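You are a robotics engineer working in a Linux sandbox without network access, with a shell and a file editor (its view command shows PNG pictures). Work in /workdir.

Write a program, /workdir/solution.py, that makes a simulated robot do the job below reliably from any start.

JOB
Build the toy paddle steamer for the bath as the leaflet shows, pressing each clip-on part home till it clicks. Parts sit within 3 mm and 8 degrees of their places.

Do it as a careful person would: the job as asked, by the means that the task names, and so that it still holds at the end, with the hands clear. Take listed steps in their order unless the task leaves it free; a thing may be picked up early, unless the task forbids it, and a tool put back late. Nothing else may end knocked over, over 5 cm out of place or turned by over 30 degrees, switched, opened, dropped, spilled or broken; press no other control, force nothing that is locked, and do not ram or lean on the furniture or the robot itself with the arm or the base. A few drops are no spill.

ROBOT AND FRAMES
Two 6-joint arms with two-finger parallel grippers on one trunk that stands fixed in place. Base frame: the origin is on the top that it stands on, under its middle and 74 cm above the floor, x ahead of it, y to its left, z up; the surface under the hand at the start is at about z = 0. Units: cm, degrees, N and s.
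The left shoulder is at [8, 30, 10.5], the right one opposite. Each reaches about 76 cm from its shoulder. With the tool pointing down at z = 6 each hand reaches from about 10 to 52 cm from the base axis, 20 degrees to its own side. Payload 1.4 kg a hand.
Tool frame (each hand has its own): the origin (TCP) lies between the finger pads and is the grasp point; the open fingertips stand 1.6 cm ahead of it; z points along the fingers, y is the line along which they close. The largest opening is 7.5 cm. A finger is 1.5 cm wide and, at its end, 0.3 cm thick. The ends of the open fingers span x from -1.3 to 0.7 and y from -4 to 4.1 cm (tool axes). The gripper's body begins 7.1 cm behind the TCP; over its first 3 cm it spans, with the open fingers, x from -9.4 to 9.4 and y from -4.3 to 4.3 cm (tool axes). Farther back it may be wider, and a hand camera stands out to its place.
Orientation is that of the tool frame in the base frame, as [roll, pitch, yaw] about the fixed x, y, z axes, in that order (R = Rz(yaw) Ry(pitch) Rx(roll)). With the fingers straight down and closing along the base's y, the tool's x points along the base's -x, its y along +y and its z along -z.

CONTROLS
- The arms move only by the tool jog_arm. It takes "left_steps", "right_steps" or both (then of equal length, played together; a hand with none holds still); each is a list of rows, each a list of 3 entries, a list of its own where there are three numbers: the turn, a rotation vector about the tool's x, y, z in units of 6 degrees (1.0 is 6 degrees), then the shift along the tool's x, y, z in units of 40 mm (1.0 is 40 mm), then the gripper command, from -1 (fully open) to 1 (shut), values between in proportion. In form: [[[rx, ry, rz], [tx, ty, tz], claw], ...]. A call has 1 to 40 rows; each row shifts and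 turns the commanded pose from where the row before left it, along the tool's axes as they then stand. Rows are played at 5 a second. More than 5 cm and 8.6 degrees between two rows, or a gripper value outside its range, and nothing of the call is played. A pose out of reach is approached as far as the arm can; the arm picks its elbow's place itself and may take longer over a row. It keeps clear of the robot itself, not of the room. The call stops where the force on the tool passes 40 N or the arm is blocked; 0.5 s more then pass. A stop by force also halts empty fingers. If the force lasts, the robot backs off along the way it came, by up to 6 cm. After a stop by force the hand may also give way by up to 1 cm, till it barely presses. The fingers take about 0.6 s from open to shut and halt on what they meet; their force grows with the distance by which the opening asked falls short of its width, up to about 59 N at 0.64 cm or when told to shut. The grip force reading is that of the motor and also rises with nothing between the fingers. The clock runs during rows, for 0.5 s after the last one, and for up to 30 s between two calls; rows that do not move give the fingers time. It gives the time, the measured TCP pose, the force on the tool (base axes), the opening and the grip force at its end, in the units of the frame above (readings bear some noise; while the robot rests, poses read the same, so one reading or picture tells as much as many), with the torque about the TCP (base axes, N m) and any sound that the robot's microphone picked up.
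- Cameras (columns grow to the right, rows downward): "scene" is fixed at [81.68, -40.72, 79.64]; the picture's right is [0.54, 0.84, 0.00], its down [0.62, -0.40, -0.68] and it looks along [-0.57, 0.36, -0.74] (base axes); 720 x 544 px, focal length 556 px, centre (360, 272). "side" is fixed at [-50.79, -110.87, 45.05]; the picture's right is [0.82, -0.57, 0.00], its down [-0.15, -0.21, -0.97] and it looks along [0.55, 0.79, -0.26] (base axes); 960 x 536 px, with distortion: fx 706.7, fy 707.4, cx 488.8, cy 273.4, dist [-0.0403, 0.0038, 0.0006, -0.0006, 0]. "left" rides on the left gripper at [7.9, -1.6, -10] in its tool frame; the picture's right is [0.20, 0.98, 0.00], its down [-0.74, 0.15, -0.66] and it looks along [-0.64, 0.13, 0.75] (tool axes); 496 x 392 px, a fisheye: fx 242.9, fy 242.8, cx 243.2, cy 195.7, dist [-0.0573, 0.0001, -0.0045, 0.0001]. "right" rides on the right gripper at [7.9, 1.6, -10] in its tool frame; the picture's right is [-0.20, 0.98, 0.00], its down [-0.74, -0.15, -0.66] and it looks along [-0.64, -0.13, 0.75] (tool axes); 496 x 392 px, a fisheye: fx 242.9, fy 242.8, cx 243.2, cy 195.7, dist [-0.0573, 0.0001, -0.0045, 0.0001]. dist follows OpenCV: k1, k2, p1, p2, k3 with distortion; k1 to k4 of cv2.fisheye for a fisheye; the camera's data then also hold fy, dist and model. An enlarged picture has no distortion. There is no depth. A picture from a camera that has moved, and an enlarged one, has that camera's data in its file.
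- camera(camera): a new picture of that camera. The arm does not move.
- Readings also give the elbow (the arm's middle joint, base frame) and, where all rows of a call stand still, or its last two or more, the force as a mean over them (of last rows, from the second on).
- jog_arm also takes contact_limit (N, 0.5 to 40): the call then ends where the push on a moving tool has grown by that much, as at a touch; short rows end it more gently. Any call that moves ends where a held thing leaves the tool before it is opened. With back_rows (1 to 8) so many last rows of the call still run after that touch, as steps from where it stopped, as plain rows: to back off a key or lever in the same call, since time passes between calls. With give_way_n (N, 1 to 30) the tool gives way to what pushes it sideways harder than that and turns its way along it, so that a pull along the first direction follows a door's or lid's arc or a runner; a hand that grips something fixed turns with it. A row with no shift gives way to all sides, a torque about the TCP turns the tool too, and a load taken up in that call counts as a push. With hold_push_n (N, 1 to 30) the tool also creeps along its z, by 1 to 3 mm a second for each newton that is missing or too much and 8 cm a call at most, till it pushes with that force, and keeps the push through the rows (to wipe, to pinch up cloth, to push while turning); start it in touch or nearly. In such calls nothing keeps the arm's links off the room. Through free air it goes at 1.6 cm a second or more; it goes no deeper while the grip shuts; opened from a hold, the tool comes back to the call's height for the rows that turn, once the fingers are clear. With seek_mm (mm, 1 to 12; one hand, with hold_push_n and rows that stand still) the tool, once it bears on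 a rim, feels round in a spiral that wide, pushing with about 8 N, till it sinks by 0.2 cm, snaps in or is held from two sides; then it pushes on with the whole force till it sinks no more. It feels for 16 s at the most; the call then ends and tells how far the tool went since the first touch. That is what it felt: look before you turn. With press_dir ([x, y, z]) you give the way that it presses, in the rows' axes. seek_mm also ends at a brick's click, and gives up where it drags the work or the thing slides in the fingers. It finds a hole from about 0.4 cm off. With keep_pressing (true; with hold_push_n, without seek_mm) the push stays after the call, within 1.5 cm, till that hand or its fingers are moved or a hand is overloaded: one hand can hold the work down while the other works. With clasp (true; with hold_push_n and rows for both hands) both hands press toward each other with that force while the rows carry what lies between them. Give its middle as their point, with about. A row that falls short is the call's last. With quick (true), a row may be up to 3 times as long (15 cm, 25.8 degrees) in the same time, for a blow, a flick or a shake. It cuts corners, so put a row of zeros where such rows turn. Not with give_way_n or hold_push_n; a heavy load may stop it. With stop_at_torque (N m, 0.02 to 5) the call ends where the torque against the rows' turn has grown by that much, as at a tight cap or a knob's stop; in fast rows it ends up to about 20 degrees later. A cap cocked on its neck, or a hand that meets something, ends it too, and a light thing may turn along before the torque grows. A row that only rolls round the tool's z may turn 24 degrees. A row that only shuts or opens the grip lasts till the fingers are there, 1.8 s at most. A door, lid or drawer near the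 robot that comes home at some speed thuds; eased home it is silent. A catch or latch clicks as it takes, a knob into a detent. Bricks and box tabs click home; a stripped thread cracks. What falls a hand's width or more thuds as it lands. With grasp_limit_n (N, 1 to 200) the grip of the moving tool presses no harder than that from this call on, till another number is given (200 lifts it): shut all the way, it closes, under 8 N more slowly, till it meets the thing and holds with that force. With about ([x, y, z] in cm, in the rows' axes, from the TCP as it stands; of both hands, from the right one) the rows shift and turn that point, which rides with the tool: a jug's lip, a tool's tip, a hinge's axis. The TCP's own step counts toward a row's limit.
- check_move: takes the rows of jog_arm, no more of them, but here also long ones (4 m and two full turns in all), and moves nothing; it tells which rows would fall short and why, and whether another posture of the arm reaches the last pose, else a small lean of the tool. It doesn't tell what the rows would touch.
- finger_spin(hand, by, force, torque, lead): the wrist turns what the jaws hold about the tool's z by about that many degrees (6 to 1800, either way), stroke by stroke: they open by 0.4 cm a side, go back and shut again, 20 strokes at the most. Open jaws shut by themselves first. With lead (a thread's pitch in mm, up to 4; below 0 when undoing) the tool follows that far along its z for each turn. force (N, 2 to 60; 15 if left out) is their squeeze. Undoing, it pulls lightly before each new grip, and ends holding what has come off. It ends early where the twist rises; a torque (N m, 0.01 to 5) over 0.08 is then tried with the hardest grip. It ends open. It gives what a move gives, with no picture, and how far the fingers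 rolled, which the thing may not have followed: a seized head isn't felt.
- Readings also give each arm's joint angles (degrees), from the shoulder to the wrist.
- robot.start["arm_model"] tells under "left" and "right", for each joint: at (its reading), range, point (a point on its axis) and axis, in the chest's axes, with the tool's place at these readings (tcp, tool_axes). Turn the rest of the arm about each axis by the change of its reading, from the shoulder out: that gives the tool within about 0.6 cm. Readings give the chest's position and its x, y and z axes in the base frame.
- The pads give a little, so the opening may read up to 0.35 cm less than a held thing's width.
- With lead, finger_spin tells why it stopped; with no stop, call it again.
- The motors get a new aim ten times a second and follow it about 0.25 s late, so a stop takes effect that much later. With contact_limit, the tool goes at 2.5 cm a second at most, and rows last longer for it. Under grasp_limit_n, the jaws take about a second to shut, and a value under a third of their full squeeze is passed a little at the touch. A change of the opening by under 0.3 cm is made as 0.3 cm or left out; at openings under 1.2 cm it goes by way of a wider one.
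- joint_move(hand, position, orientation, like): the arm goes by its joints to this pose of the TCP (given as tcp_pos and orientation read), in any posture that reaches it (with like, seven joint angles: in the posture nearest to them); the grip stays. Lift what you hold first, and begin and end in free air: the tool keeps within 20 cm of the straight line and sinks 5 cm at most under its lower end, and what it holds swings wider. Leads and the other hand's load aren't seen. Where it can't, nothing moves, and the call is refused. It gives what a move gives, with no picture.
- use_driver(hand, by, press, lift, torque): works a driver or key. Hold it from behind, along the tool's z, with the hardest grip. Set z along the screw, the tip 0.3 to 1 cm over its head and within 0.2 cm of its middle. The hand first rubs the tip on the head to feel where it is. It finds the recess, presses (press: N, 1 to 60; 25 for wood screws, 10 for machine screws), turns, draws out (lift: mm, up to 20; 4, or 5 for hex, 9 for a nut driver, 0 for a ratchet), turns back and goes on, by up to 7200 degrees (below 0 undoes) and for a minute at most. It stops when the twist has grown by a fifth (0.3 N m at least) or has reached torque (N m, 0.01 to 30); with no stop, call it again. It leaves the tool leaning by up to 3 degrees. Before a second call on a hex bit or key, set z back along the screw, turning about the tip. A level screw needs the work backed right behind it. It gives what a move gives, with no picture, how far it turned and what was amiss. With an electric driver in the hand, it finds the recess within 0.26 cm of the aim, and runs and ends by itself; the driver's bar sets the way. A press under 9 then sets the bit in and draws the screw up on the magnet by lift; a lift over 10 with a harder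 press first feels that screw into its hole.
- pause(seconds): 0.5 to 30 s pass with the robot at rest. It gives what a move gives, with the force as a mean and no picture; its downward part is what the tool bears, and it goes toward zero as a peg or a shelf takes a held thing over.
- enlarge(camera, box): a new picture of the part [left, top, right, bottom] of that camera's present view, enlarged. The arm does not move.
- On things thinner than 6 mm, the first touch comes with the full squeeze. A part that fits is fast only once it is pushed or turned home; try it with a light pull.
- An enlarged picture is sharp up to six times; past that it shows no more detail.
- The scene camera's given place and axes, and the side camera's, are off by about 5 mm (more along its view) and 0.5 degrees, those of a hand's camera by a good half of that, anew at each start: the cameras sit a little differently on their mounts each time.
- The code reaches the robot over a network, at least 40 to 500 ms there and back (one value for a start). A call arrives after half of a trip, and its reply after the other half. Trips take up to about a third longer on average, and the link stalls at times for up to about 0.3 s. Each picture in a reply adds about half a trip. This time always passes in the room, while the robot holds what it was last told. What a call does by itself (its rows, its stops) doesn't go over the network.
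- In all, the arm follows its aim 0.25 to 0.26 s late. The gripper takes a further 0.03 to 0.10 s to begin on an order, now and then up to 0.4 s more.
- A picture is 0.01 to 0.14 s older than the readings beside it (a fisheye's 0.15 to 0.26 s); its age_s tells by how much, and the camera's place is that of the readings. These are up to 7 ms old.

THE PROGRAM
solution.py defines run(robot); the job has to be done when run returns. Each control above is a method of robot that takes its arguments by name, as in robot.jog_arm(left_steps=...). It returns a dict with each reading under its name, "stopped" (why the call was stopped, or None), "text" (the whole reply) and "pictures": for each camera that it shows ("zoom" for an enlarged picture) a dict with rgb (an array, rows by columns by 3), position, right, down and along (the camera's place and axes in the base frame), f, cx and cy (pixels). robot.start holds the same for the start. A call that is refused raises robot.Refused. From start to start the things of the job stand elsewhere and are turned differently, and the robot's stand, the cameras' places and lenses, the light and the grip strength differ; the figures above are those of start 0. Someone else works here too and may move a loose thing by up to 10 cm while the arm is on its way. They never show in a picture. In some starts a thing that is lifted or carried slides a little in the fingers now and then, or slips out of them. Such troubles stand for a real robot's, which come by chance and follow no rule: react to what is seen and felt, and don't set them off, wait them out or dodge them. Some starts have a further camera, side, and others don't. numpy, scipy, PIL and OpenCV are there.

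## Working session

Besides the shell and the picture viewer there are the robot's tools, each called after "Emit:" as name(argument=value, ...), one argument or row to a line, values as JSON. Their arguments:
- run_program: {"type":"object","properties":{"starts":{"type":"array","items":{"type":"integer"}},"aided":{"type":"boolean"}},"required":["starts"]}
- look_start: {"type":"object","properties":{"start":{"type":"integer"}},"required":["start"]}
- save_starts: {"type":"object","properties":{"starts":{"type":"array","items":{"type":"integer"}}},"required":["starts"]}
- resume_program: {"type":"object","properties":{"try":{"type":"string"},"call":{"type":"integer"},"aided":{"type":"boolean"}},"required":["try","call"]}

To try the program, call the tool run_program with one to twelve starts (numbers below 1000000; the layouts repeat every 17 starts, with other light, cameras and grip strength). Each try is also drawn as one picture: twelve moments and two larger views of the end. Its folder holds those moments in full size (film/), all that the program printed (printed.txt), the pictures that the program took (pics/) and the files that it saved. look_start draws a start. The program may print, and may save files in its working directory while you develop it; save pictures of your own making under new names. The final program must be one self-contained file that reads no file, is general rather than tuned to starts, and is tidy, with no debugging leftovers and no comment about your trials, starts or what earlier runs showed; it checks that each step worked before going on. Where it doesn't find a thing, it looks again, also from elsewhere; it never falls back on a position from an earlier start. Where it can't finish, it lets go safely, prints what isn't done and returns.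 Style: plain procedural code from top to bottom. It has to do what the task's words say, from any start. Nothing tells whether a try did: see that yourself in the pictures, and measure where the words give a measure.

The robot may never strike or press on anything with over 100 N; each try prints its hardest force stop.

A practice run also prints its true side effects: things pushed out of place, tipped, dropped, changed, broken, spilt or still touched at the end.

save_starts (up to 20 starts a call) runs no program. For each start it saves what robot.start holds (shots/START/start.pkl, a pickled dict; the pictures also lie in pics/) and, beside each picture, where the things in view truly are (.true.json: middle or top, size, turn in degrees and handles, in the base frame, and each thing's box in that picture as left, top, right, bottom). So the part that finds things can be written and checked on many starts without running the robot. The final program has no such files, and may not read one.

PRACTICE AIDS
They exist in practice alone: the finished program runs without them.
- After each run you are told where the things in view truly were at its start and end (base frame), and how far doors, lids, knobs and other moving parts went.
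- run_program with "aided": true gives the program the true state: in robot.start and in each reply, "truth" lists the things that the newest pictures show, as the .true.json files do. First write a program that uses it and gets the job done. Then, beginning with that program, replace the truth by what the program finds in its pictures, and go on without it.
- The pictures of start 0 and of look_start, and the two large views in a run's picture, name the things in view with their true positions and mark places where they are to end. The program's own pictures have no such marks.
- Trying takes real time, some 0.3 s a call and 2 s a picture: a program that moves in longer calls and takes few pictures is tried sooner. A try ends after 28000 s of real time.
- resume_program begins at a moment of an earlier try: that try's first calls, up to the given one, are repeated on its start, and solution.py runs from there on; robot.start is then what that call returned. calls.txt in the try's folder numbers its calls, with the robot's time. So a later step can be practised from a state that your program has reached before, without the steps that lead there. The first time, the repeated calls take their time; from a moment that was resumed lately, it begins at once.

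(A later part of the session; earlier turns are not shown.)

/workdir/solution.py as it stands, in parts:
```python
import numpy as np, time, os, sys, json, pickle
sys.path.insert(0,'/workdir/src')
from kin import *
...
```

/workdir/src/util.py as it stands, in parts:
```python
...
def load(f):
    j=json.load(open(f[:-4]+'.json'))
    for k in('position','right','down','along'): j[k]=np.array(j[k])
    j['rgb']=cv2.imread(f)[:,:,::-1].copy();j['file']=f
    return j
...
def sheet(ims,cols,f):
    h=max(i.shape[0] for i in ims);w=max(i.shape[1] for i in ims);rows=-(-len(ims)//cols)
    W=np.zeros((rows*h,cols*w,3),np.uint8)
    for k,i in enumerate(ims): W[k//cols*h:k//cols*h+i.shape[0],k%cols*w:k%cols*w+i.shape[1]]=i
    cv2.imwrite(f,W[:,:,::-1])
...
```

View /workdir/v/a.jpg

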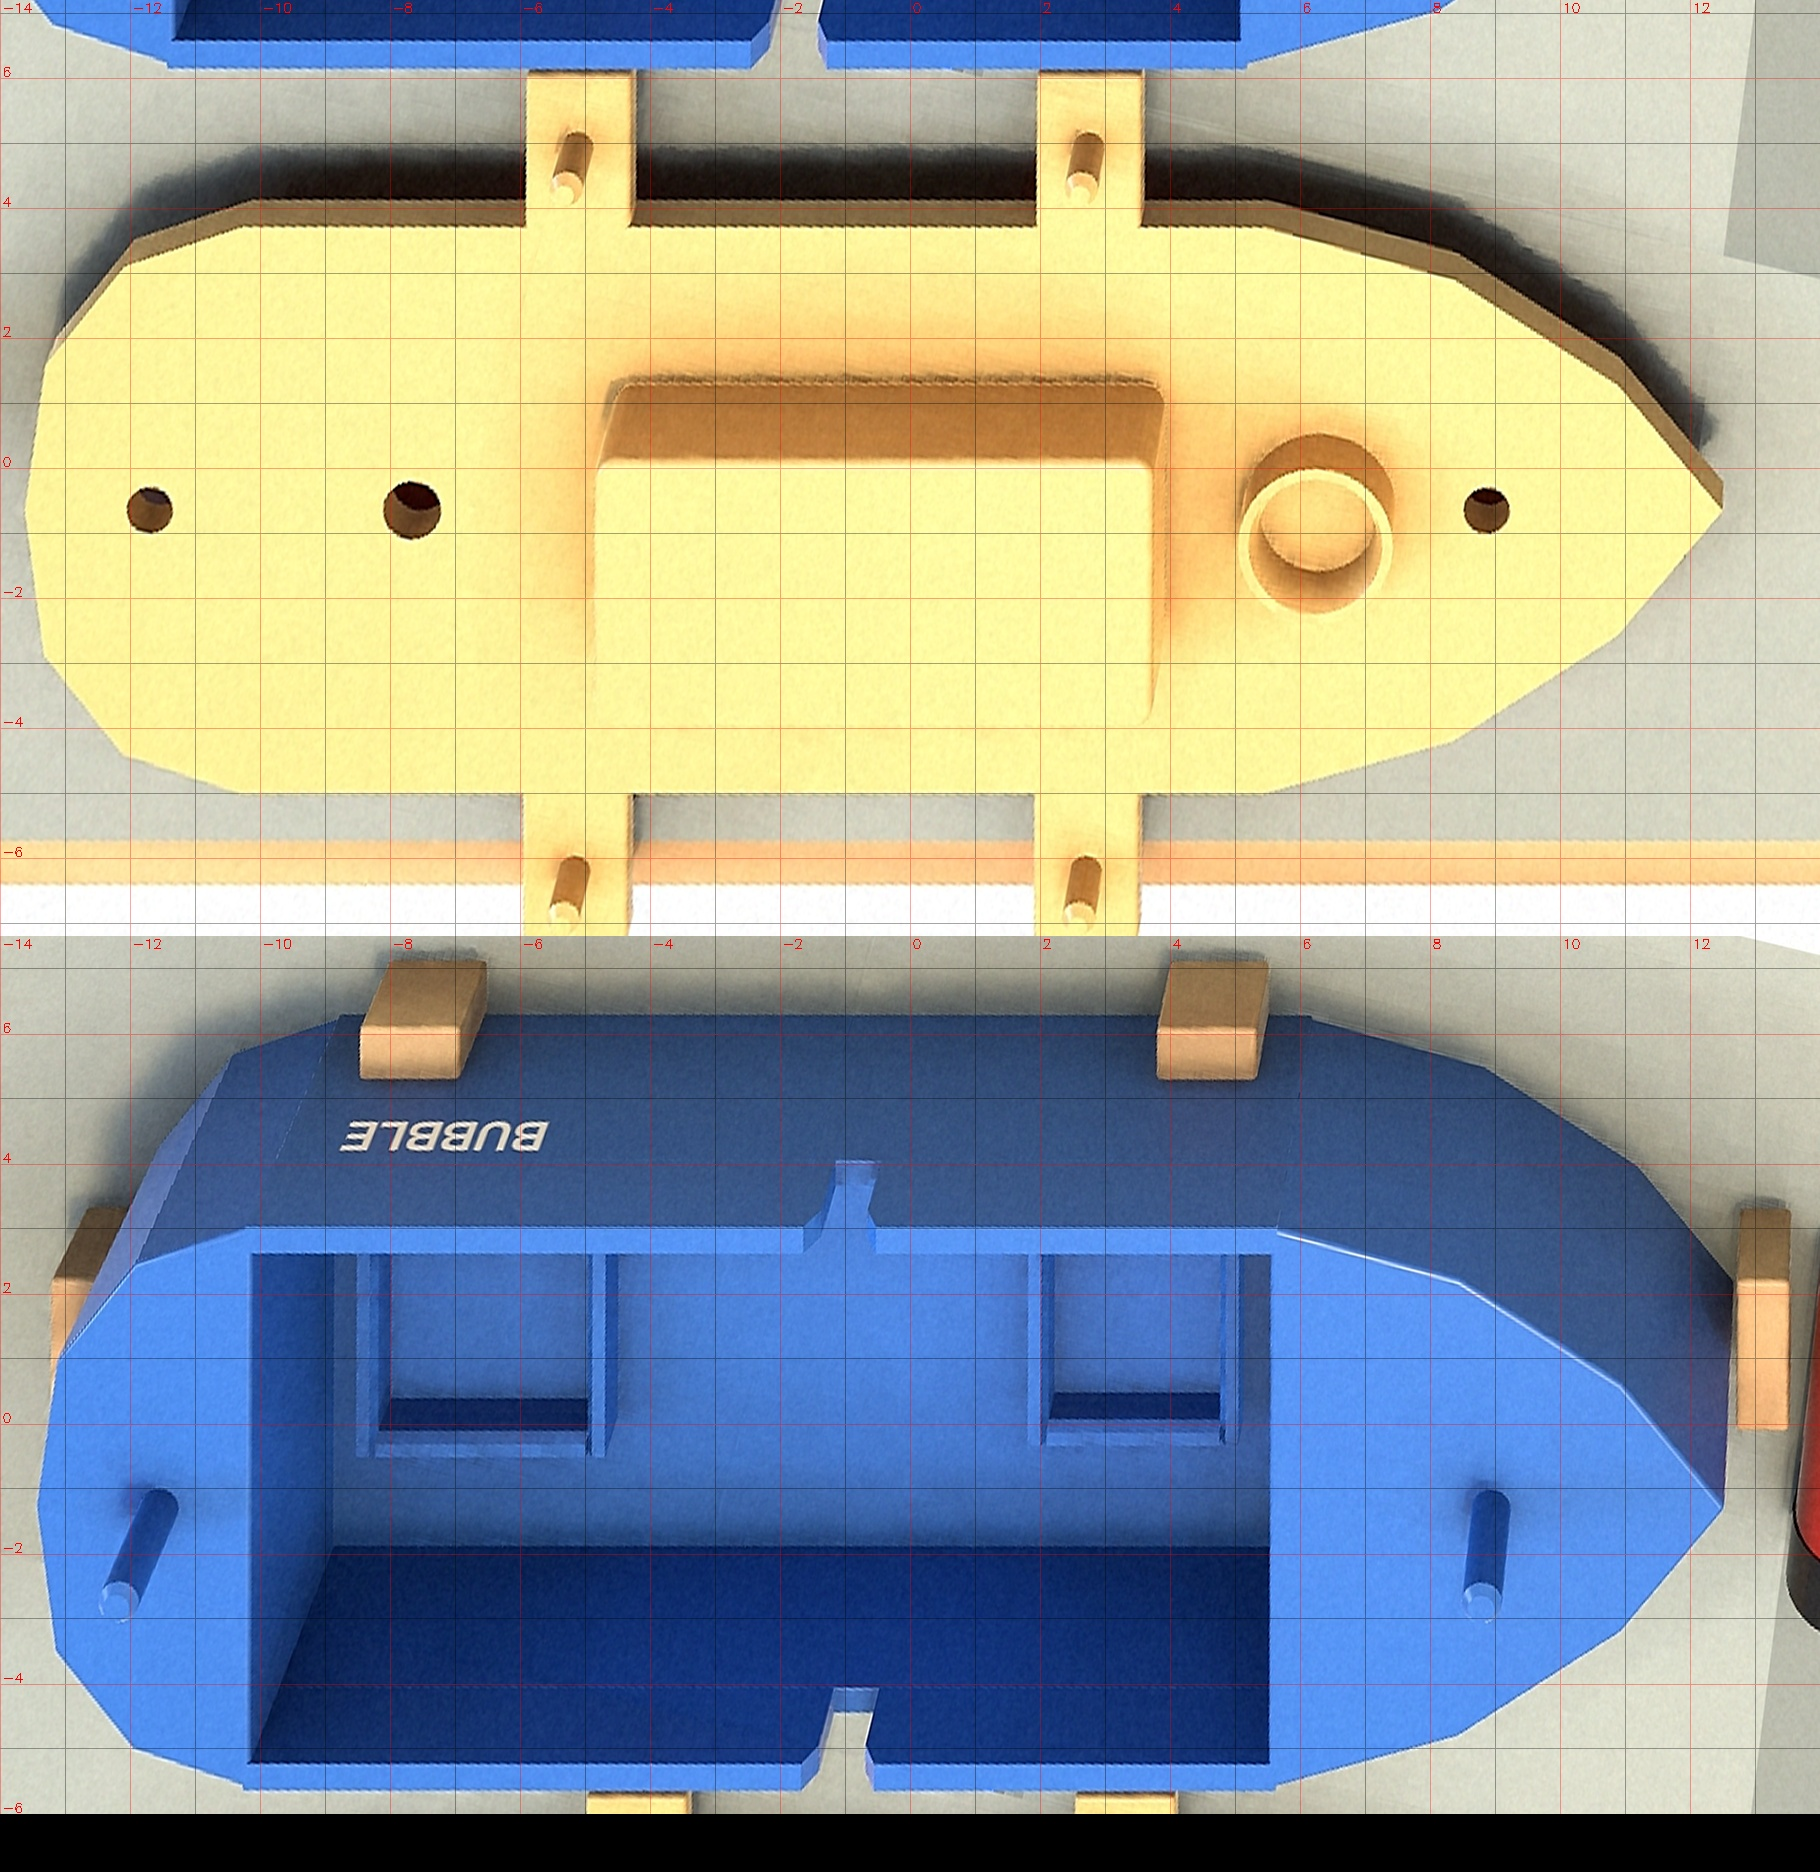

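View /workdir/v/b.jpg

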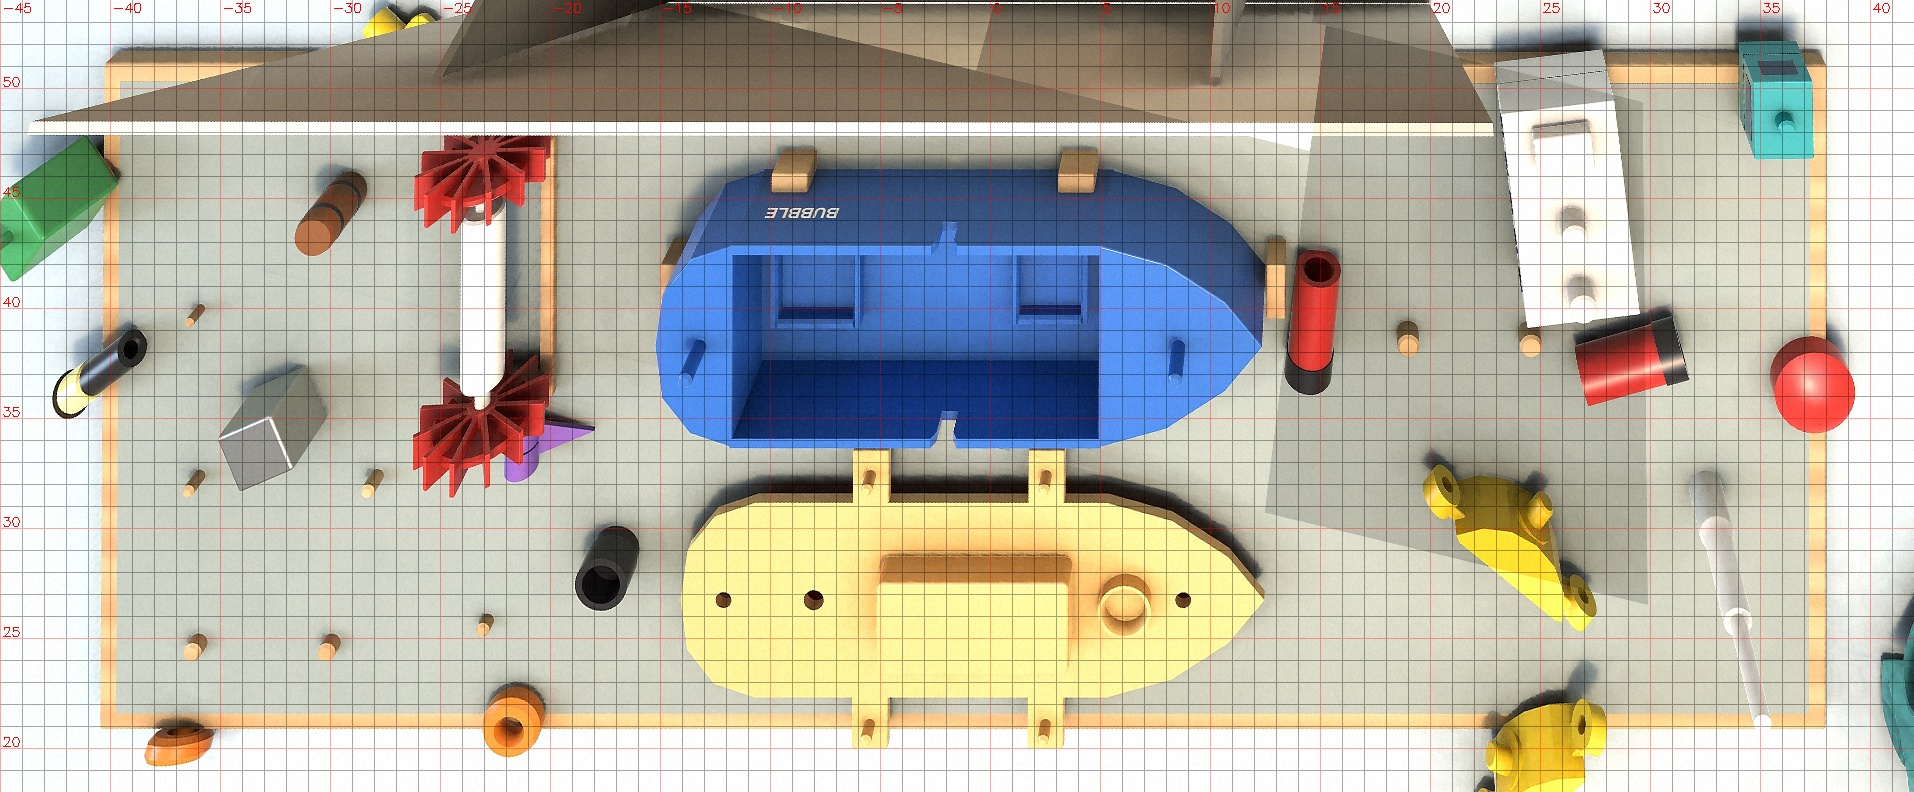

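```bash
cd /workdir; mkdir -p p; cat > p/00_head.py <<'E'
"""Builds the toy paddle steamer with two arms, guided by models of its parts that are fitted to camera pictures.

Lengths are in cm and angles in degrees. A pose is a 4x4 matrix. The boat's frame has x toward the bow and z up.
"""
import os

for _name in ("OPENBLAS_NUM_THREADS", "OMP_NUM_THREADS"):
    os.environ.setdefault(_name, "1")

import cv2
import numpy as np
from scipy.spatial import ConvexHull, cKDTree
from scipy.spatial.transform import Rotation

cv2.setNumThreads(1)


# ---------------------------------------------------------------- poses

def rx(a):
    c, s = np.cos(np.radians(a)), np.sin(np.radians(a))
    return np.array([[1, 0, 0], [0, c, -s], [0, s, c]])


def ry(a):
    c, s = np.cos(np.radians(a)), np.sin(np.radians(a))
    return np.array([[c, 0, s], [0, 1, 0], [-s, 0, c]])


def rz(a):
    c, s = np.cos(np.radians(a)), np.sin(np.radians(a))
    return np.array([[c, -s, 0], [s, c, 0], [0, 0, 1]])


def pose(R=None, p=(0, 0, 0)):
    T = np.eye(4)
    if R is not None:
        T[:3, :3] = R
    T[:3, 3] = p
    return T


def shift(x, y, z):
    return pose(None, (x, y, z))


def inv(T):
    return pose(T[:3, :3].T, -T[:3, :3].T @ T[:3, 3])


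def apply(T, points):
    return np.asarray(points, float) @ T[:3, :3].T + T[:3, 3]


def rot(vector):
    return Rotation.from_rotvec(vector).as_matrix()


def rotvec(R):
    return Rotation.from_matrix(R).as_rotvec()


def angle(R):
    return np.degrees(np.arccos(np.clip((np.trace(R[:3, :3]) - 1) / 2, -1, 1)))


def norm(v):
    return np.linalg.norm(v, axis=-1)


def unit(v):
    return np.asarray(v, float) / np.maximum(norm(v), 1e-12)[..., None]


def turn_between(a, b):
    """The smallest rotation that takes direction a to direction b."""
    axis = np.cross(a, b)
    if norm(axis) < 1e-9:
        return np.eye(3) if np.dot(a, b) > 0 else rot(np.pi * unit(np.cross(a, [0.6, 0.7, 0.4])))
    return rot(unit(axis) * np.arctan2(norm(axis), np.dot(a, b)))


def nudge(T, d, pivot):
    """T turned by the rotation vector d[:3] about the point pivot, and shifted by d[3:]."""
    R = rot(d[:3])
    return pose(R, pivot - R @ pivot + d[3:]) @ T


def difference(T, T0, local):
    """The turn and the shift of the body's point local that lead from T0 to T."""
    return np.r_[rotvec(T[:3, :3] @ T0[:3, :3].T), apply(T, local) - apply(T0, local)]


E
cat > p/10_mesh.py <<'E'
# ---------------------------------------------------------------- meshes

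COLOURS = ("none", "blue", "green", "steel", "white", "red", "tan", "black", "cream", "brown", "yellow", "teal",
           "orange", "purple", "glass", "wood", "mat", "hand")


def lathe(profile, colours, n=28):
    """A solid of revolution; the profile (radius, height) runs up its outside."""
    a = np.arange(n) * 2 * np.pi / n
    colours = [colours] * len(profile) if isinstance(colours, str) else colours
    V, rings, F, C = [], [], [], []
    for k, (r, z) in enumerate(profile):
        if k and profile[k] == profile[0]:
            rings.append(rings[0])
        elif r == 0:
            rings.append([len(V)] * n)
            V.append((0, 0, z))
        else:
            rings.append(list(range(len(V), len(V) + n)))
            V.extend(zip(1.004 * r * np.cos(a), 1.004 * r * np.sin(a), [z] * n))
    for low, high, colour in zip(rings, rings[1:], colours):
        for i in range(n):
            for f in ((low[i - 1], low[i], high[i]), (low[i - 1], high[i], high[i - 1])):
                if len(set(f)) == 3:
                    F.append(f)
                    C.append(COLOURS.index(colour))
    return np.array(V, float), np.array(F), np.array(C)


def convex(points, colour):
    V = np.array(points, float)
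    hull = ConvexHull(V)
    F = hull.simplices.copy()
    flipped = (np.cross(V[F[:, 1]] - V[F[:, 0]], V[F[:, 2]] - V[F[:, 0]]) * hull.equations[:, :3]).sum(1) < 0
    F[flipped] = F[flipped, ::-1]
    return V, F, np.full(len(F), COLOURS.index(colour))


def prism(outline, z0, z1, colour):
    return convex([(x, y, z) for z in (z0, z1) for x, y in outline], colour)


def slab(outline, y0, y1, colour):
    return convex([(x, y, z) for y in (y0, y1) for x, z in outline], colour)


def box(x0, x1, y0, y1, z0, z1, colour, bevel=0):
    corners = [(x + i * bevel * u, y + j * bevel * v, z + k * bevel * w)
               for x, i in ((x0, 1), (x1, -1)) for y, j in ((y0, 1), (y1, -1)) for z, k in ((z0, 1), (z1, -1))
               for u, v, w in (((0, 1, 1), (1, 0, 1), (1, 1, 0)) if bevel else ((0, 0, 0),))]
    return convex(corners, colour)


def pin(x, y, r, z0, z1, colour, chamfer=0.08):
    return put(lathe([(0, z0), (r, z0), (r, z1 - chamfer), (r - chamfer, z1), (0, z1)], colour, 20), shift(x, y, 0))


def patch(outline, colour):
    """A flat mark that faces up; its outline runs counter-clockwise."""
    n = len(outline)
    return (np.array([(x, y, 0.003) for x, y in outline]), np.array([(0, i, i + 1) for i in range(1, n - 1)]),
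            np.full(n - 2, COLOURS.index(colour)))


def spot(r, colour):
    return patch([(r * np.cos(a), r * np.sin(a)) for a in np.arange(20) * np.pi / 10], colour)


def oblong(w, h, colour):
    return patch([(-w / 2, -h / 2), (w / 2, -h / 2), (w / 2, h / 2), (-w / 2, h / 2)], colour)


def put(solid, T):
    return apply(T, solid[0]), solid[1], solid[2]


def twice(*solids):
    """The solids and their copies turned half round z."""
    return [put(s, pose(rz(a))) for s in solids for a in (0, 180)]


def mirrored(*solids):
    """The solids and their mirror images across y = 0."""
    return list(solids) + [(V * [1, -1, 1], F[:, ::-1], C) for V, F, C in solids]


def mesh(solids):
    """Joins solids and lists their edges, each with the faces on its two sides."""
    starts = np.cumsum([0] + [len(s[0]) for s in solids])
    V = np.vstack([s[0] for s in solids])
    F = np.vstack([s[1] + k for s, k in zip(solids, starts)])
    C = np.concatenate([s[2] for s in solids])
    cross = np.cross(V[F[:, 1]] - V[F[:, 0]], V[F[:, 2]] - V[F[:, 0]])
    N = unit(cross)
    sides = {}
    for k, (a, b, c) in enumerate(F.tolist()):
        for edge in ((a, b), (b, c), (c, a)):
            sides.setdefault((min(edge), max(edge)), []).append(k)
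    E, EF = np.array(list(sides)), np.array([(f[0], f[-1]) for f in sides.values()])
    bend = (N[EF[:, 0]] * N[EF[:, 1]]).sum(1)
    sharp = (bend < 0.94) | (C[EF[:, 0]] != C[EF[:, 1]]) | (EF[:, 0] == EF[:, 1])
    keep = sharp | (bend < 0.9999)
    middle = (V.min(0) + V.max(0)) / 2
    return dict(V=V, F=F, C=C, N=N, area=norm(cross) / 2, E=E[keep], EF=EF[keep], sharp=sharp[keep],
                middle=middle, radius=norm(V - middle).max())


E
cat > p/20_shapes.py <<'E'
# ---------------------------------------------------------------- the shapes, each with its foot at z = 0

def socket(x, a, b, floor):
    wall, lip, top = P(0.35), P(0.15), floor + P(0.6)
    rim = [(0, floor), (wall, floor), (wall, top), (lip, top), (0, top - P(0.25))]
    ends = twice(put(slab(rim, -b - wall, b + wall, "blue"), shift(a, 0, 0)))
    sides = twice(put(slab(rim, -a - wall, a + wall, "blue"), pose(rz(90), (0, b, 0))))
    return [put(s, shift(x, 0, 0)) for s in ends + sides]


def hull_shape():
    top, floor, aft, fore, beam, inner = P(3.6), P(0.4), P(-9.5), P(5.9), P(4.25), P(3.85)
    stern = [(-12.7, 0), (P(-12.41), P(2.2)), (P(-11.24), P(3.7)), (aft, P(4.2))]
    bow = [(12.7, 0), (P(11.14), P(1.9)), (P(8.7), P(3.45)), (fore, P(4.2))]
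    slot, half, lead, depth, r, high = P(-0.64), P(0.33), P(0.22), P(1.1), P(0.28), P(1.65)
    solids = [prism(end + [(x, -y) for x, y in end[1:]], 0, top, "blue") for end in (stern, bow)]
    solids += [box(aft, fore, -inner, inner, 0, floor, "blue")]
    solids += mirrored(box(slot - half, slot + half, inner, beam, 0, top - depth, "blue"), *[
        slab([(end, 0), (slot + s * half, 0), (slot + s * half, top - 0.35), (slot + s * (half + lead), top),
              (end, top)], inner, beam, "blue") for end, s in ((aft, -1), (fore, 1))])
    solids += [pin(x, 0, r, top, top + high, "blue") for x in (P(-10.88), P(9.19))]
    return solids + socket(P(-6.93), P(1.66), P(1.46), floor) + socket(P(3.4), P(1.36), P(1.36), floor)


def deck_shape():
    top, beam = P(0.4), P(4.25)
    side = [(P(-12.41), P(2.2)), (P(-11.24), P(3.7)), (P(-9.44), beam), (P(5.94), beam), (P(8.7), P(3.45)),
            (P(11.14), P(1.9))]
    solids = [prism([(-12.7, 0), (12.7, 0)] + side + [(x, -y) for x, y in side], 0, top, "tan")]
    half, reach, out, r, high = P(0.8), P(6.6), P(5.4), P(0.23), P(0.7)
    for x in (P(-4.44), P(3.2)):
        solids += mirrored(box(x - half, x + half, beam - 0.1, reach, 0, top, "tan"),
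                           pin(x, out, r, top, top + high, "tan", 0.06))
    x0, x1, w = P(-4.04), P(4.33), P(1.95)
    block = [(x + i * u, j * (w - v)) for x, i in ((x0, 1), (x1, -1)) for j in (1, -1)
             for u, v in ((0, 0.3), (0.03, 0.17), (0.1, 0.08), (0.18, 0.03), (0.3, 0))]
    outer, inner, rim = P(1.15), P(0.95), top + P(0.55)
    solids += [prism(block, top, top + P(1.18), "tan"),
               put(lathe([(outer, top), (outer, rim), (inner, rim), (inner, top)], "tan"), shift(P(6.64), 0, 0))]
    hole = P(0.34)
    return solids + [put(spot(size, "none"), shift(x, 0, top))
                     for x, size in ((P(-10.85), hole), (P(-6.93), P(0.43)), (P(9.17), hole))]


def motor_shape():
    a, b, top = P(1.6), P(1.4), P(3.0)
    return [box(-a, a, -b, b, 0, top, "green", P(0.09)), pin(0, 0, P(0.25), top, P(5.4), "steel")]


def ballast_shape():
    a = P(1.3)
    return [box(-a, a, -a, a, 0, P(2.4), "steel", P(0.06))]


def shaft_shape():
    r, half, axle, inside, outside = P(0.75), P(3.6), P(0.3), P(4.7), P(6.2)
    disc, thick, blade, tip, hub = P(1.9), P(0.2), P(0.08), P(2.6), P(0.4)
    mid = (inside + outside) / 2
    along = [lathe([(axle, -inside), (axle, -half), (r - 0.08, -half), (r, 0.08 - half), (r, half - 0.08),
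                    (r - 0.08, half), (axle, half), (axle, inside)], "white")]
    wheel = [put(lathe([(0, inside), (hub, inside), (hub, mid - thick), (disc, mid - thick), (disc, mid + thick),
                        (hub, mid + thick), (hub, outside), (0, outside)], "red", 24), pose(rx(-90)))]
    wheel += [put(box(-tip, tip, inside, outside, -blade, blade, "red"), pose(ry(a))) for a in range(0, 180, 30)]
    return [put(along[0], pose(rx(-90)))] + mirrored(*wheel)


def mast_shape():
    foot, pole, tip, step, top = P(0.75), P(0.6), P(0.35), P(5.6), P(9.2)
    return [lathe([(0, 1.5), (0.3, 1.5), (0.3, 0), (foot, 0), (foot, P(2.0)), (pole, P(2.4)), (pole, step),
                   (tip, step), (tip, top - 0.08), (tip - 0.08, top), (0, top)], "white")]


def lantern_shape():
    r, lamp, cap, low, high, top = P(0.7), P(0.75), P(0.88), P(1.9), P(2.8), P(3.6)
    return [lathe([(0, 1.4), (0.32, 1.4), (0.32, 0), (r, 0), (r, low), (lamp, low), (lamp, high), (cap, high),
                   (P(0.15), top), (0, top)], ["black"] * 4 + ["cream"] * 2 + ["black"] * 3)]


def barrel_shape():
    r, end, top, low, wide, taper = P(0.85), P(0.76), P(2.6), P(0.65), P(0.2), P(0.3)
    return [lathe([(0, 0), (end, 0), (r - 0.02, taper), (r, low), (r, low + wide), (r, top - low - wide),
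                   (r, top - low), (r - 0.02, top - taper), (end, top), (0, top)],
                  ["brown"] * 3 + ["black", "brown", "black"] + ["brown"] * 3)]


def knob_shape():
    r, neck, top, half, thick, corner, hole = P(0.6), P(1.4), P(2.8), P(1.4), P(0.3), P(0.4), P(0.32)
    blade = [(i * (half - corner + corner * np.cos(a)), z + j * corner * (np.sin(a) - 1))
             for i in (1, -1) for z, j in ((neck, -1), (top, 1)) for a in np.radians(np.arange(0, 91, 18))]
    return [lathe([(0, 1.2), (hole, 1.2), (hole, 0), (r, 0), (r, neck), (0, neck)], "yellow"),
            slab(blade, -thick, thick, "yellow")]


def cabin_shape():
    a, b, top, r, high, w = P(4.65), P(2.4), P(3.1), P(0.55), P(0.9), P(1.35)
    pitch, level, port = P(1.7), P(2.0), spot(P(0.38), "glass")
    return ([box(-a, a, -b, b, 0, top, "white"), box(P(1.9), P(3.8), -w, w, top, top + P(0.6), "white", 0.04),
             put(oblong(2 * a - 0.8, 2 * b - 0.8, "none"), pose(rx(180)))]
            + [pin(x, 0, r, top, top + high, "white", 0.1) for x in (P(-3.3), P(-0.4))]
            + twice(*[put(port, pose(rx(90), (k * pitch, -b - 0.03, level))) for k in range(-2, 3)]))


def guard_shape():
    half, w, eye, r, hole, thick = P(3.0), P(1.15), P(3.83), P(0.8), P(0.3), P(0.9)
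    arch = [(half, 0), (P(2.9), P(0.4)), (P(2.0), P(1.3)), (P(1.05), P(1.8)), (0, P(1.97))]
    seat, plate = P(0.9), P(2.05)
    return [slab(arch + [(-x, z) for x, z in arch[:-1]], -w, w, "yellow"),
            put(oblong(2 * half - 0.3, 2 * w - 0.3, "none"), pose(rx(180))),
            lathe([(seat, 1.6), (seat, plate), (0, plate)], "yellow"), pin(0, 0, P(0.45), plate, P(3.0), "yellow")
            ] + twice(put(lathe([(hole, 0), (r, 0), (r, thick), (hole, thick), (hole, 0)], "yellow"), shift(eye, 0, 0)),
                      box(half - 0.3, eye - 0.5, -0.5, 0.5, 0, P(0.6), "yellow"))


def wheelhouse_shape():
    a, b, top, level, high = P(1.3), P(1.7), P(2.4), P(1.6), P(0.8)
    return ([box(-a, a, -b, b, 0, top, "teal"), pin(0, 0, P(0.4), top, P(3.0), "teal"),
             put(oblong(2 * a - 0.6, 2 * b - 0.6, "none"), pose(rx(180)))]
            + twice(put(oblong(P(1.7), high, "glass"), pose(rx(90), (0, -b - 0.01, level))),
                    put(oblong(P(2.5), high, "glass"), pose(rz(90) @ rx(90), (a + 0.01, 0, level)))))


def funnel_shape():
    r, band, hole, low, top = P(1.0), P(1.05), P(0.6), P(3.7), P(4.6)
    return [lathe([(hole, 0), (r, 0), (r, low), (band, low), (band, top), (hole, top), (hole, low), (hole, 0)],
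                  ["red"] * 2 + ["black"] * 4 + ["red"])]


def ring_shape():
    outer, inner, top, wide, high = P(1.3), P(0.52), P(0.8), P(0.25), P(0.25)
    lead = P(0.1)
    return [lathe([(inner + lead, 0), (outer - wide, 0), (outer, high), (outer, top - high), (outer - wide, top),
                   (inner + lead, top), (inner, top - lead), (inner, lead), (inner + lead, 0)], "orange")]


def roof_shape():
    r, boss, low, eave, top = P(1.8), P(0.8), P(0.4), P(1.0), P(1.5)
    return [lathe([(0, 0.7), (0.45, 0.7), (0.45, 0), (boss, 0), (boss, low), (r, low), (r, eave),
                   (0.6 * r, P(1.32)), (0.25 * r, top - 0.03), (0, top)], "red", 32)]


def basket_shape():
    r, foot, inner, step, top, hole = P(1.15), P(1.05), P(0.87), P(0.5), P(1.5), P(0.42)
    return [lathe([(hole, 0), (foot, 0), (foot, step), (r, step), (r, top), (inner, top), (inner, step), (hole, step),
                   (hole, 0)], "black")]


def flag_shape():
    r, top, hole = P(0.7), P(2.2), P(0.4)
    return [lathe([(0, 1.2), (hole, 1.2), (hole, 0), (r, 0), (r, top - P(0.15)), (r - P(0.15), top), (0, top)],
                  "purple"),
            slab([(0.1 - r, P(0.6)), (0.1 - r, P(2.0)), (P(-3.2), P(1.3))], -0.06, 0.06, "purple")]


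def board_shape():
    """The board with its cradle, rails and pegs, in the boat's frame."""
    x0, x1, y0, y1, edge = P(-38.5), P(38.0), P(-20.0), P(9.5), P(0.6)
    solids = [box(x0, x1, y0, y1, -0.9, 0, "wood"),
              put(oblong(x1 - x0 - 2 * edge, y1 - y0 - 2 * edge, "mat"), shift((x0 + x1) / 2, (y0 + y1) / 2, 0))]
    near, far, high, half, end, w = P(4.3), P(5.1), P(1.2), P(0.75), P(12.75), P(1.15)
    solids += mirrored(*[box(x - half, x + half, near, far, 0, high, "wood") for x in (P(-7.0), P(4.5))])
    solids += twice(box(end, end + 0.8, -w, w, 0, high, "wood"))
    return solids


E
cat > p/30_fit.py <<'E'
# ---------------------------------------------------------------- fitting shapes to pictures

OPPONENT = np.array([[0.577, 0.577, 0.577], [1.06, -1.06, 0], [0.61, 0.61, -1.22]], np.float32)


def make_view(picture, camera=None):
    """A pinhole picture, ready for fitting, with its camera's pose."""
    if camera is None:
        camera = given_camera(picture)
    rgb = cv2.GaussianBlur(picture["rgb"].astype(np.float32), (0, 0), 0.7)
    return dict(T=camera, f=picture["f"], c=np.array([picture["cx"], picture["cy"]]) - 0.5, image=rgb @ OPPONENT.T,
                size=np.array(rgb.shape[1::-1]))


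def given_camera(picture):
    u, _, vt = np.linalg.svd(np.array([picture["right"], picture["down"], picture["along"]]).T)
    return pose(u @ vt, picture["position"])


def pixels(view, X):
    """Where points in the camera's frame fall in the picture."""
    return view["f"] * X[..., :2] / np.maximum(X[..., 2:], 0.3) + view["c"]


def project(view, points):
    return pixels(view, apply(inv(view["T"]), points))


def rays(view, uv):
    uv = np.asarray(uv, float)
    return np.concatenate([(uv - view["c"]) / view["f"], np.ones(uv.shape[:-1] + (1,))], -1)


def in_picture(view, uv, margin=2):
    return ((uv > margin) & (uv < view["size"] - 1 - margin)).all(-1)


def cast(view, bodies, uv):
    """The depth, colour and normal of what the bodies (mesh, pose) show at the pixels uv."""
    n = len(uv)
    depth, colour, normal = np.full(n, 1e3), np.full(n, -1), np.zeros((n, 3))
    to_camera, ray = inv(view["T"]), rays(view, uv)
    for shape, T in bodies if n else ():
        M = to_camera @ T
        centre = apply(M, shape["middle"])
        near = np.flatnonzero(norm(np.cross(unit(ray), centre)) < shape["radius"])
        if not len(near) or centre[2] < -shape["radius"]:
            continue
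        X, N = apply(M, shape["V"]), shape["N"] @ M[:3, :3].T
        offset = (N * X[shape["F"][:, 0]]).sum(1)
        faces = np.flatnonzero((offset < 0) & (X[shape["F"], 2].max(1) > 0.3))
        corners = X[shape["F"][faces]]
        flat = pixels(view, corners)
        cut = corners[:, :, 2].min(1, keepdims=True) < 0.3
        low = np.where(cut, -1e6, flat.min(1)).astype(np.float32)
        high = np.where(cut, 1e6, flat.max(1)).astype(np.float32)
        u, v = uv[near].astype(np.float32).T[:, :, None]
        i, j = np.nonzero((u >= low[:, 0]) & (u <= high[:, 0]) & (v >= low[:, 1]) & (v <= high[:, 1]))
        i = near[i]
        hit = (np.einsum("nkc,nc->nk", np.cross(corners, corners[:, [1, 2, 0]])[j], ray[i]) <= 0).all(1)
        i, j = i[hit], faces[j[hit]]
        z = offset[j] / np.minimum((N[j] * ray[i]).sum(1), -1e-12)
        np.minimum.at(depth, i, z)
        first = z <= depth[i]
        colour[i[first]], normal[i[first]] = shape["C"][j[first]], N[j[first]]
    return depth, colour, normal


def edge_points(view, bodies, others, count):
    """About count points on the visible edges of the bodies, which the others may hide."""
    to_camera, ends, names = inv(view["T"]), [], []
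    for k, (shape, T) in enumerate(bodies):
        M = to_camera @ T
        facing = (shape["N"] * (shape["V"][shape["F"][:, 0]] - inv(M)[:3, 3])).sum(1) < 0
        a, b = facing[shape["EF"]].T
        chosen = np.flatnonzero((a != b) | (a & shape["sharp"]))
        ends.append(apply(M, shape["V"][shape["E"][chosen]]))
        names.append(np.c_[np.full(len(chosen), k), chosen])
    ends, names = np.vstack(ends), np.vstack(names)
    length = norm(ends[:, 1] - ends[:, 0])
    step = view["f"] * length / np.maximum(ends[:, :, 2].mean(1), 5.0)
    total = np.r_[0, np.cumsum(step)]
    at = np.arange(1.0, total[-1], 2.0)
    e = np.searchsorted(total, at) - 1
    t = (at - total[e]) / step[e]
    X = ends[e, 0] + t[:, None] * (ends[e, 1] - ends[e, 0])
    seen = np.flatnonzero(in_picture(view, pixels(view, X)) & (X[:, 2] > 2))
    seen = seen[np.unique(np.linspace(0, len(seen) - 1, min(len(seen), int(1.5 * count))).astype(int))]
    e, t, X = e[seen], t[seen], X[seen]
    uv = pixels(view, X)
    along = pixels(view, X + 0.01 * unit(ends[e, 1] - ends[e, 0])) - uv
    across = unit(along)[:, ::-1] * [1, -1]
    sides = cast(view, list(bodies) + list(others), np.vstack([uv - 0.04 * across, uv + 0.04 * across]))
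    depth, colour, normal = (s.reshape((2, len(uv)) + s.shape[1:]) for s in sides)
    outline = (np.abs(depth[0] - depth[1]) > 0.1) | (colour[0] != colour[1])
    keep = ((np.abs(depth.min(0) - X[:, 2]) < 0.04) & (outline | ((normal[0] * normal[1]).sum(1) < 0.94))
            & (norm(along) * X[:, 2] > 0.002 * view["f"]))
    return dict(X=apply(view["T"], X[keep]), uv=uv[keep], across=across[keep], colour=colour.T[keep],
                behind=(depth > X[:, 2] + 0.1).T[keep], border=(colour[0] != colour[1])[keep], name=names[e[keep]],
                t=t[keep])


def sample(image, uv):
    uv = uv.astype(np.float32)
    return cv2.remap(image, uv[..., 0], uv[..., 1], cv2.INTER_LINEAR, borderMode=cv2.BORDER_REPLICATE)


def edge_peaks(view, points, reach):
    """The steps in colour on a line across each edge point: their offsets in pixels and their strengths, 0 to 1."""
    offsets = np.arange(-reach - 2, reach + 3)
    line = points["uv"][:, None] + offsets[:, None] * points["across"][:, None]
    along = 1.5 * points["across"][:, None, ::-1] * [1, -1]
    profile = sum(sample(view["image"], line + k * along) for k in (-1, 0, 1)) / 3
    slope = norm(profile[:, 2:] - profile[:, :-2]) / 2
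    a, b, c = slope[:, :-2], slope[:, 1:-1], slope[:, 2:]
    contrast = b / (0.012 * profile[:, 2:-2, 0] + 1.5)
    strength = np.where((b > a) & (b >= c) & in_picture(view, line[:, 2:-2]), contrast ** 2 / (contrast ** 2 + 4), 0)
    strength *= 0.25 + 0.75 * b / (b.max(1, keepdims=True) + 1e-6)
    where = offsets[2:-2] + 0.5 * (a - c) / np.minimum(a - 2 * b + c, -1e-6)
    best = np.argsort(-strength, 1)[:, :4]
    return np.take_along_axis(where, best, 1), np.take_along_axis(strength, best, 1)


def sensitivity(view, points, pivot):
    """How far each edge point moves across its edge, in pixels, for a turn about the pivot and a shift."""
    X, n = apply(inv(view["T"]), points["X"]), points["across"]
    g = (view["f"] / X[:, 2:] * np.c_[n, -(n * X[:, :2]).sum(1) / X[:, 2]]) @ view["T"][:3, :3].T
    return np.c_[np.cross(points["X"] - pivot, g), g]


def spread(turn, move):
    """The information matrix of a pose known to within these degrees and cm."""
    return np.diag(np.r_[np.radians(np.broadcast_to(turn, 3)), np.broadcast_to(move, 3)] ** -2.0)


def match(J, where, strength, d, sigma):
    """Soft pairing of model edges with steps in the picture: the weight and the aim of each edge point."""
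    w = strength * np.exp(-0.5 * ((where - (J @ d)[:, None]) / sigma[:, None]) ** 2)
    total = w.sum(1)
    return total / (total + 0.12), (w * where).sum(1) / (total + 1e-12)


def fit(views, pieces, T, prior, reach, others=(), pivot=None, mean=None, count=300, rounds=3):
    """Fits a body of pieces (mesh, pose in the body) to the views, from T on, searching reach cm round its edges.

    The prior is the information matrix of the pose mean (else T), taken about the body's point pivot.
    """
    pivot = apply(pieces[0][1], pieces[0][0]["middle"]) if pivot is None else pivot
    mean = T if mean is None else mean
    result = dict(T=T, support=0.0, points=0, information=prior, each=[0.0] * len(views))
    for k in range(rounds):
        centre, rows = apply(T, pivot), []
        for i, view in enumerate(views):
            points = edge_points(view, [(shape, T @ M) for shape, M in pieces], others, count)
            if len(points["uv"]) >= 8:
                scale = view["f"] / np.median(apply(inv(view["T"]), points["X"])[:, 2])
                px = int(np.clip(reach * scale / 2.5 ** k, 3, 40))
                rows.append((sensitivity(view, points, centre), *edge_peaks(view, points, px),
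                             np.full(len(points["uv"]), px), np.full(len(points["uv"]), i), points["border"]))
        if not rows:
            break
        J, where, strength, px, index, border = (np.concatenate(column) for column in zip(*rows))
        off, d = difference(T, mean, pivot), np.zeros(6)
        for share in (0.6, 0.45, 0.33, 0.25, 0.18, 0.13, 0.1):
            sigma = np.maximum(share * px, 0.8)
            w, aim = match(J, where, strength, d, sigma)
            JW = J.T * (w / sigma ** 2)
            information = JW @ J + prior
            d = np.linalg.solve(information, JW @ aim - prior @ off)
        T = nudge(T, d, centre)
        w = match(J, where, strength, d, np.full(len(J), 0.8))[0]
        worth = np.where(border, 1.0, 0.4)
        result = dict(T=T, support=w @ worth / worth.sum(), points=len(w), information=information,
                      each=[(w * worth)[index == i].sum() / (worth[index == i].sum() + 1e-9)
                            for i in range(len(views))])
    return result


def slide(view, bodies, others, reach, count=150):
    """The shift across the line of sight, of reach cm at most, that lays the bodies' edges best on the picture's."""
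    points = edge_points(view, bodies, others, count)
    if len(points["uv"]) < 8:
        return np.zeros(3)
    scale = view["f"] / np.median(apply(inv(view["T"]), points["X"])[:, 2])
    k = min(1.0, 12 / (reach * scale))
    gx, gy = edge_field(cv2.resize(view["image"], None, fx=k, fy=k, interpolation=cv2.INTER_AREA))
    grid = np.stack(np.meshgrid(*[np.arange(-12, 13) * reach * scale * k / 12] * 2), -1).reshape(-1, 2)
    uv = ((points["uv"] + 0.5) * k - 0.5)[:, None] + grid
    double = (points["across"] @ [1, 1j]) ** 2
    score = np.maximum(sample(gx, uv) * double.real[:, None] + sample(gy, uv) * double.imag[:, None], 0).mean(0)
    best = np.argmax(score * (1 - 0.15 * (norm(grid) / (reach * scale * k)) ** 2))
    return view["T"][:3, :2] @ grid[best] / (k * scale)


def edge_field(image):
    """The picture's edges as vectors at twice their normals' angle, up to 1 long."""
    dx, dy = cv2.Sobel(image, -1, 1, 0, scale=0.125), cv2.Sobel(image, -1, 0, 1, scale=0.125)
    xx, yy, xy = (dx * dx).sum(2), (dy * dy).sum(2), (dx * dy).sum(2)
    scale = xx + yy + (0.025 * image[:, :, 0] + 2.5) ** 2
    return (xx - yy) / scale, 2 * xy / scale


E
cat > dev.py <<'E'
# dev loader: from dev import *
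import sys,glob,pickle,json,time,re,os
sys.path.insert(0,'/workdir/src')
def P(x): return x
for _f in sorted(glob.glob('/workdir/p/[0-8]*.py')): exec(compile(open(_f).read(),_f,'exec'))
from util import load,mosaic,crop,sheet,ortho,proj,back
np.set_printoptions(precision=2,suppress=True,linewidth=170)
def draw(view,bodies,others=(),rgb=None,k=1,count=1500):
    im=np.clip(view['image']@np.linalg.inv(OPPONENT).T,0,255).astype(np.uint8) if rgb is None else rgb.copy()
    im=cv2.resize(im,None,fx=k,fy=k,interpolation=cv2.INTER_CUBIC)
    p=edge_points(view,bodies,others,count)
    if len(p['uv']):
        w,s=edge_peaks(view,p,3);g=(s*np.exp(-.5*(w/.8)**2)).sum(1)>.1
        for uv,ok in zip((p['uv']+.5)*k,g): cv2.rectangle(im,(int(uv[0]),int(uv[1])),(int(uv[0])+(k>1),int(uv[1])+(k>1)),(0,255,0) if ok else (255,0,255),-1)
    return im
def label(im,t):
    im=np.ascontiguousarray(im);cv2.putText(im,t,(3,14),0,.45,(0,0,0),3);cv2.putText(im,t,(3,14),0,.45,(255,255,0),1);return im
def logs(ss=(0,1,4,7,10,12)): return {s:pickle.load(open(f'/workdir/runs/007_start{s}/log.pkl','rb')) for s in ss}
E
python3 - <<'E'
from dev import *
hull=mesh(hull_shape());board=mesh(board_shape());deck=mesh(deck_shape())
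L=logs();I=np.eye(4)
ims=[]
for s,y in((1,-7.5),(7,-2.5)):
    B=pose(rz(-90),(42.2,y,.9))
    for e in [e for e in L[s] if e['tag']=='hull'][::11]:
        v=make_view(e['pic']);t=time.time();T=B.copy()
        T[:3,3]+=slide(v,[(hull,T)],[],2.5)
        r=fit([v],[(hull,I)],T,spread(4,1.5),1.0,rounds=5)
        print(time.time()-t,r['support'],r['points'],difference(r['T'],B,np.zeros(3))*[57,57,57,1,1,1])
        ims.append(draw(v,[(hull,r['T']),(board,r['T'])]))
sheet(ims[:6],3,'v/a.jpg')
E
```

```text
0.03048849105834961 0.6882699350646048 300 [-0.17  1.55 -0.82 -0.02  1.08  0.82]
0.026132822036743164 0.5723203287656595 311 [-1.46 -2.16 -0.31  0.27  0.77  0.79]
0.021163463592529297 0.7453907613034586 300 [-0.46  2.5   0.03 -0.49 -1.04  0.81]
0.020458698272705078 0.7442692923629212 300 [-0.    1.24  0.14 -0.28 -0.97  0.77]
0.020256757736206055 0.7558774205433315 264 [ 2.88  0.58 -1.12  0.66  1.25  0.94]
0.019881486892700195 0.6327995100193146 291 [ 3.5   1.28 -0.3   0.7   0.74  1.22]
0.02228689193725586 0.7416537650092561 289 [-1.15 -1.2   2.34  0.55 -0.05  0.34]
0.02675795555114746 0.7413724137139105 314 [-0.72 -0.6   2.05  0.53  0.17  0.68]
```

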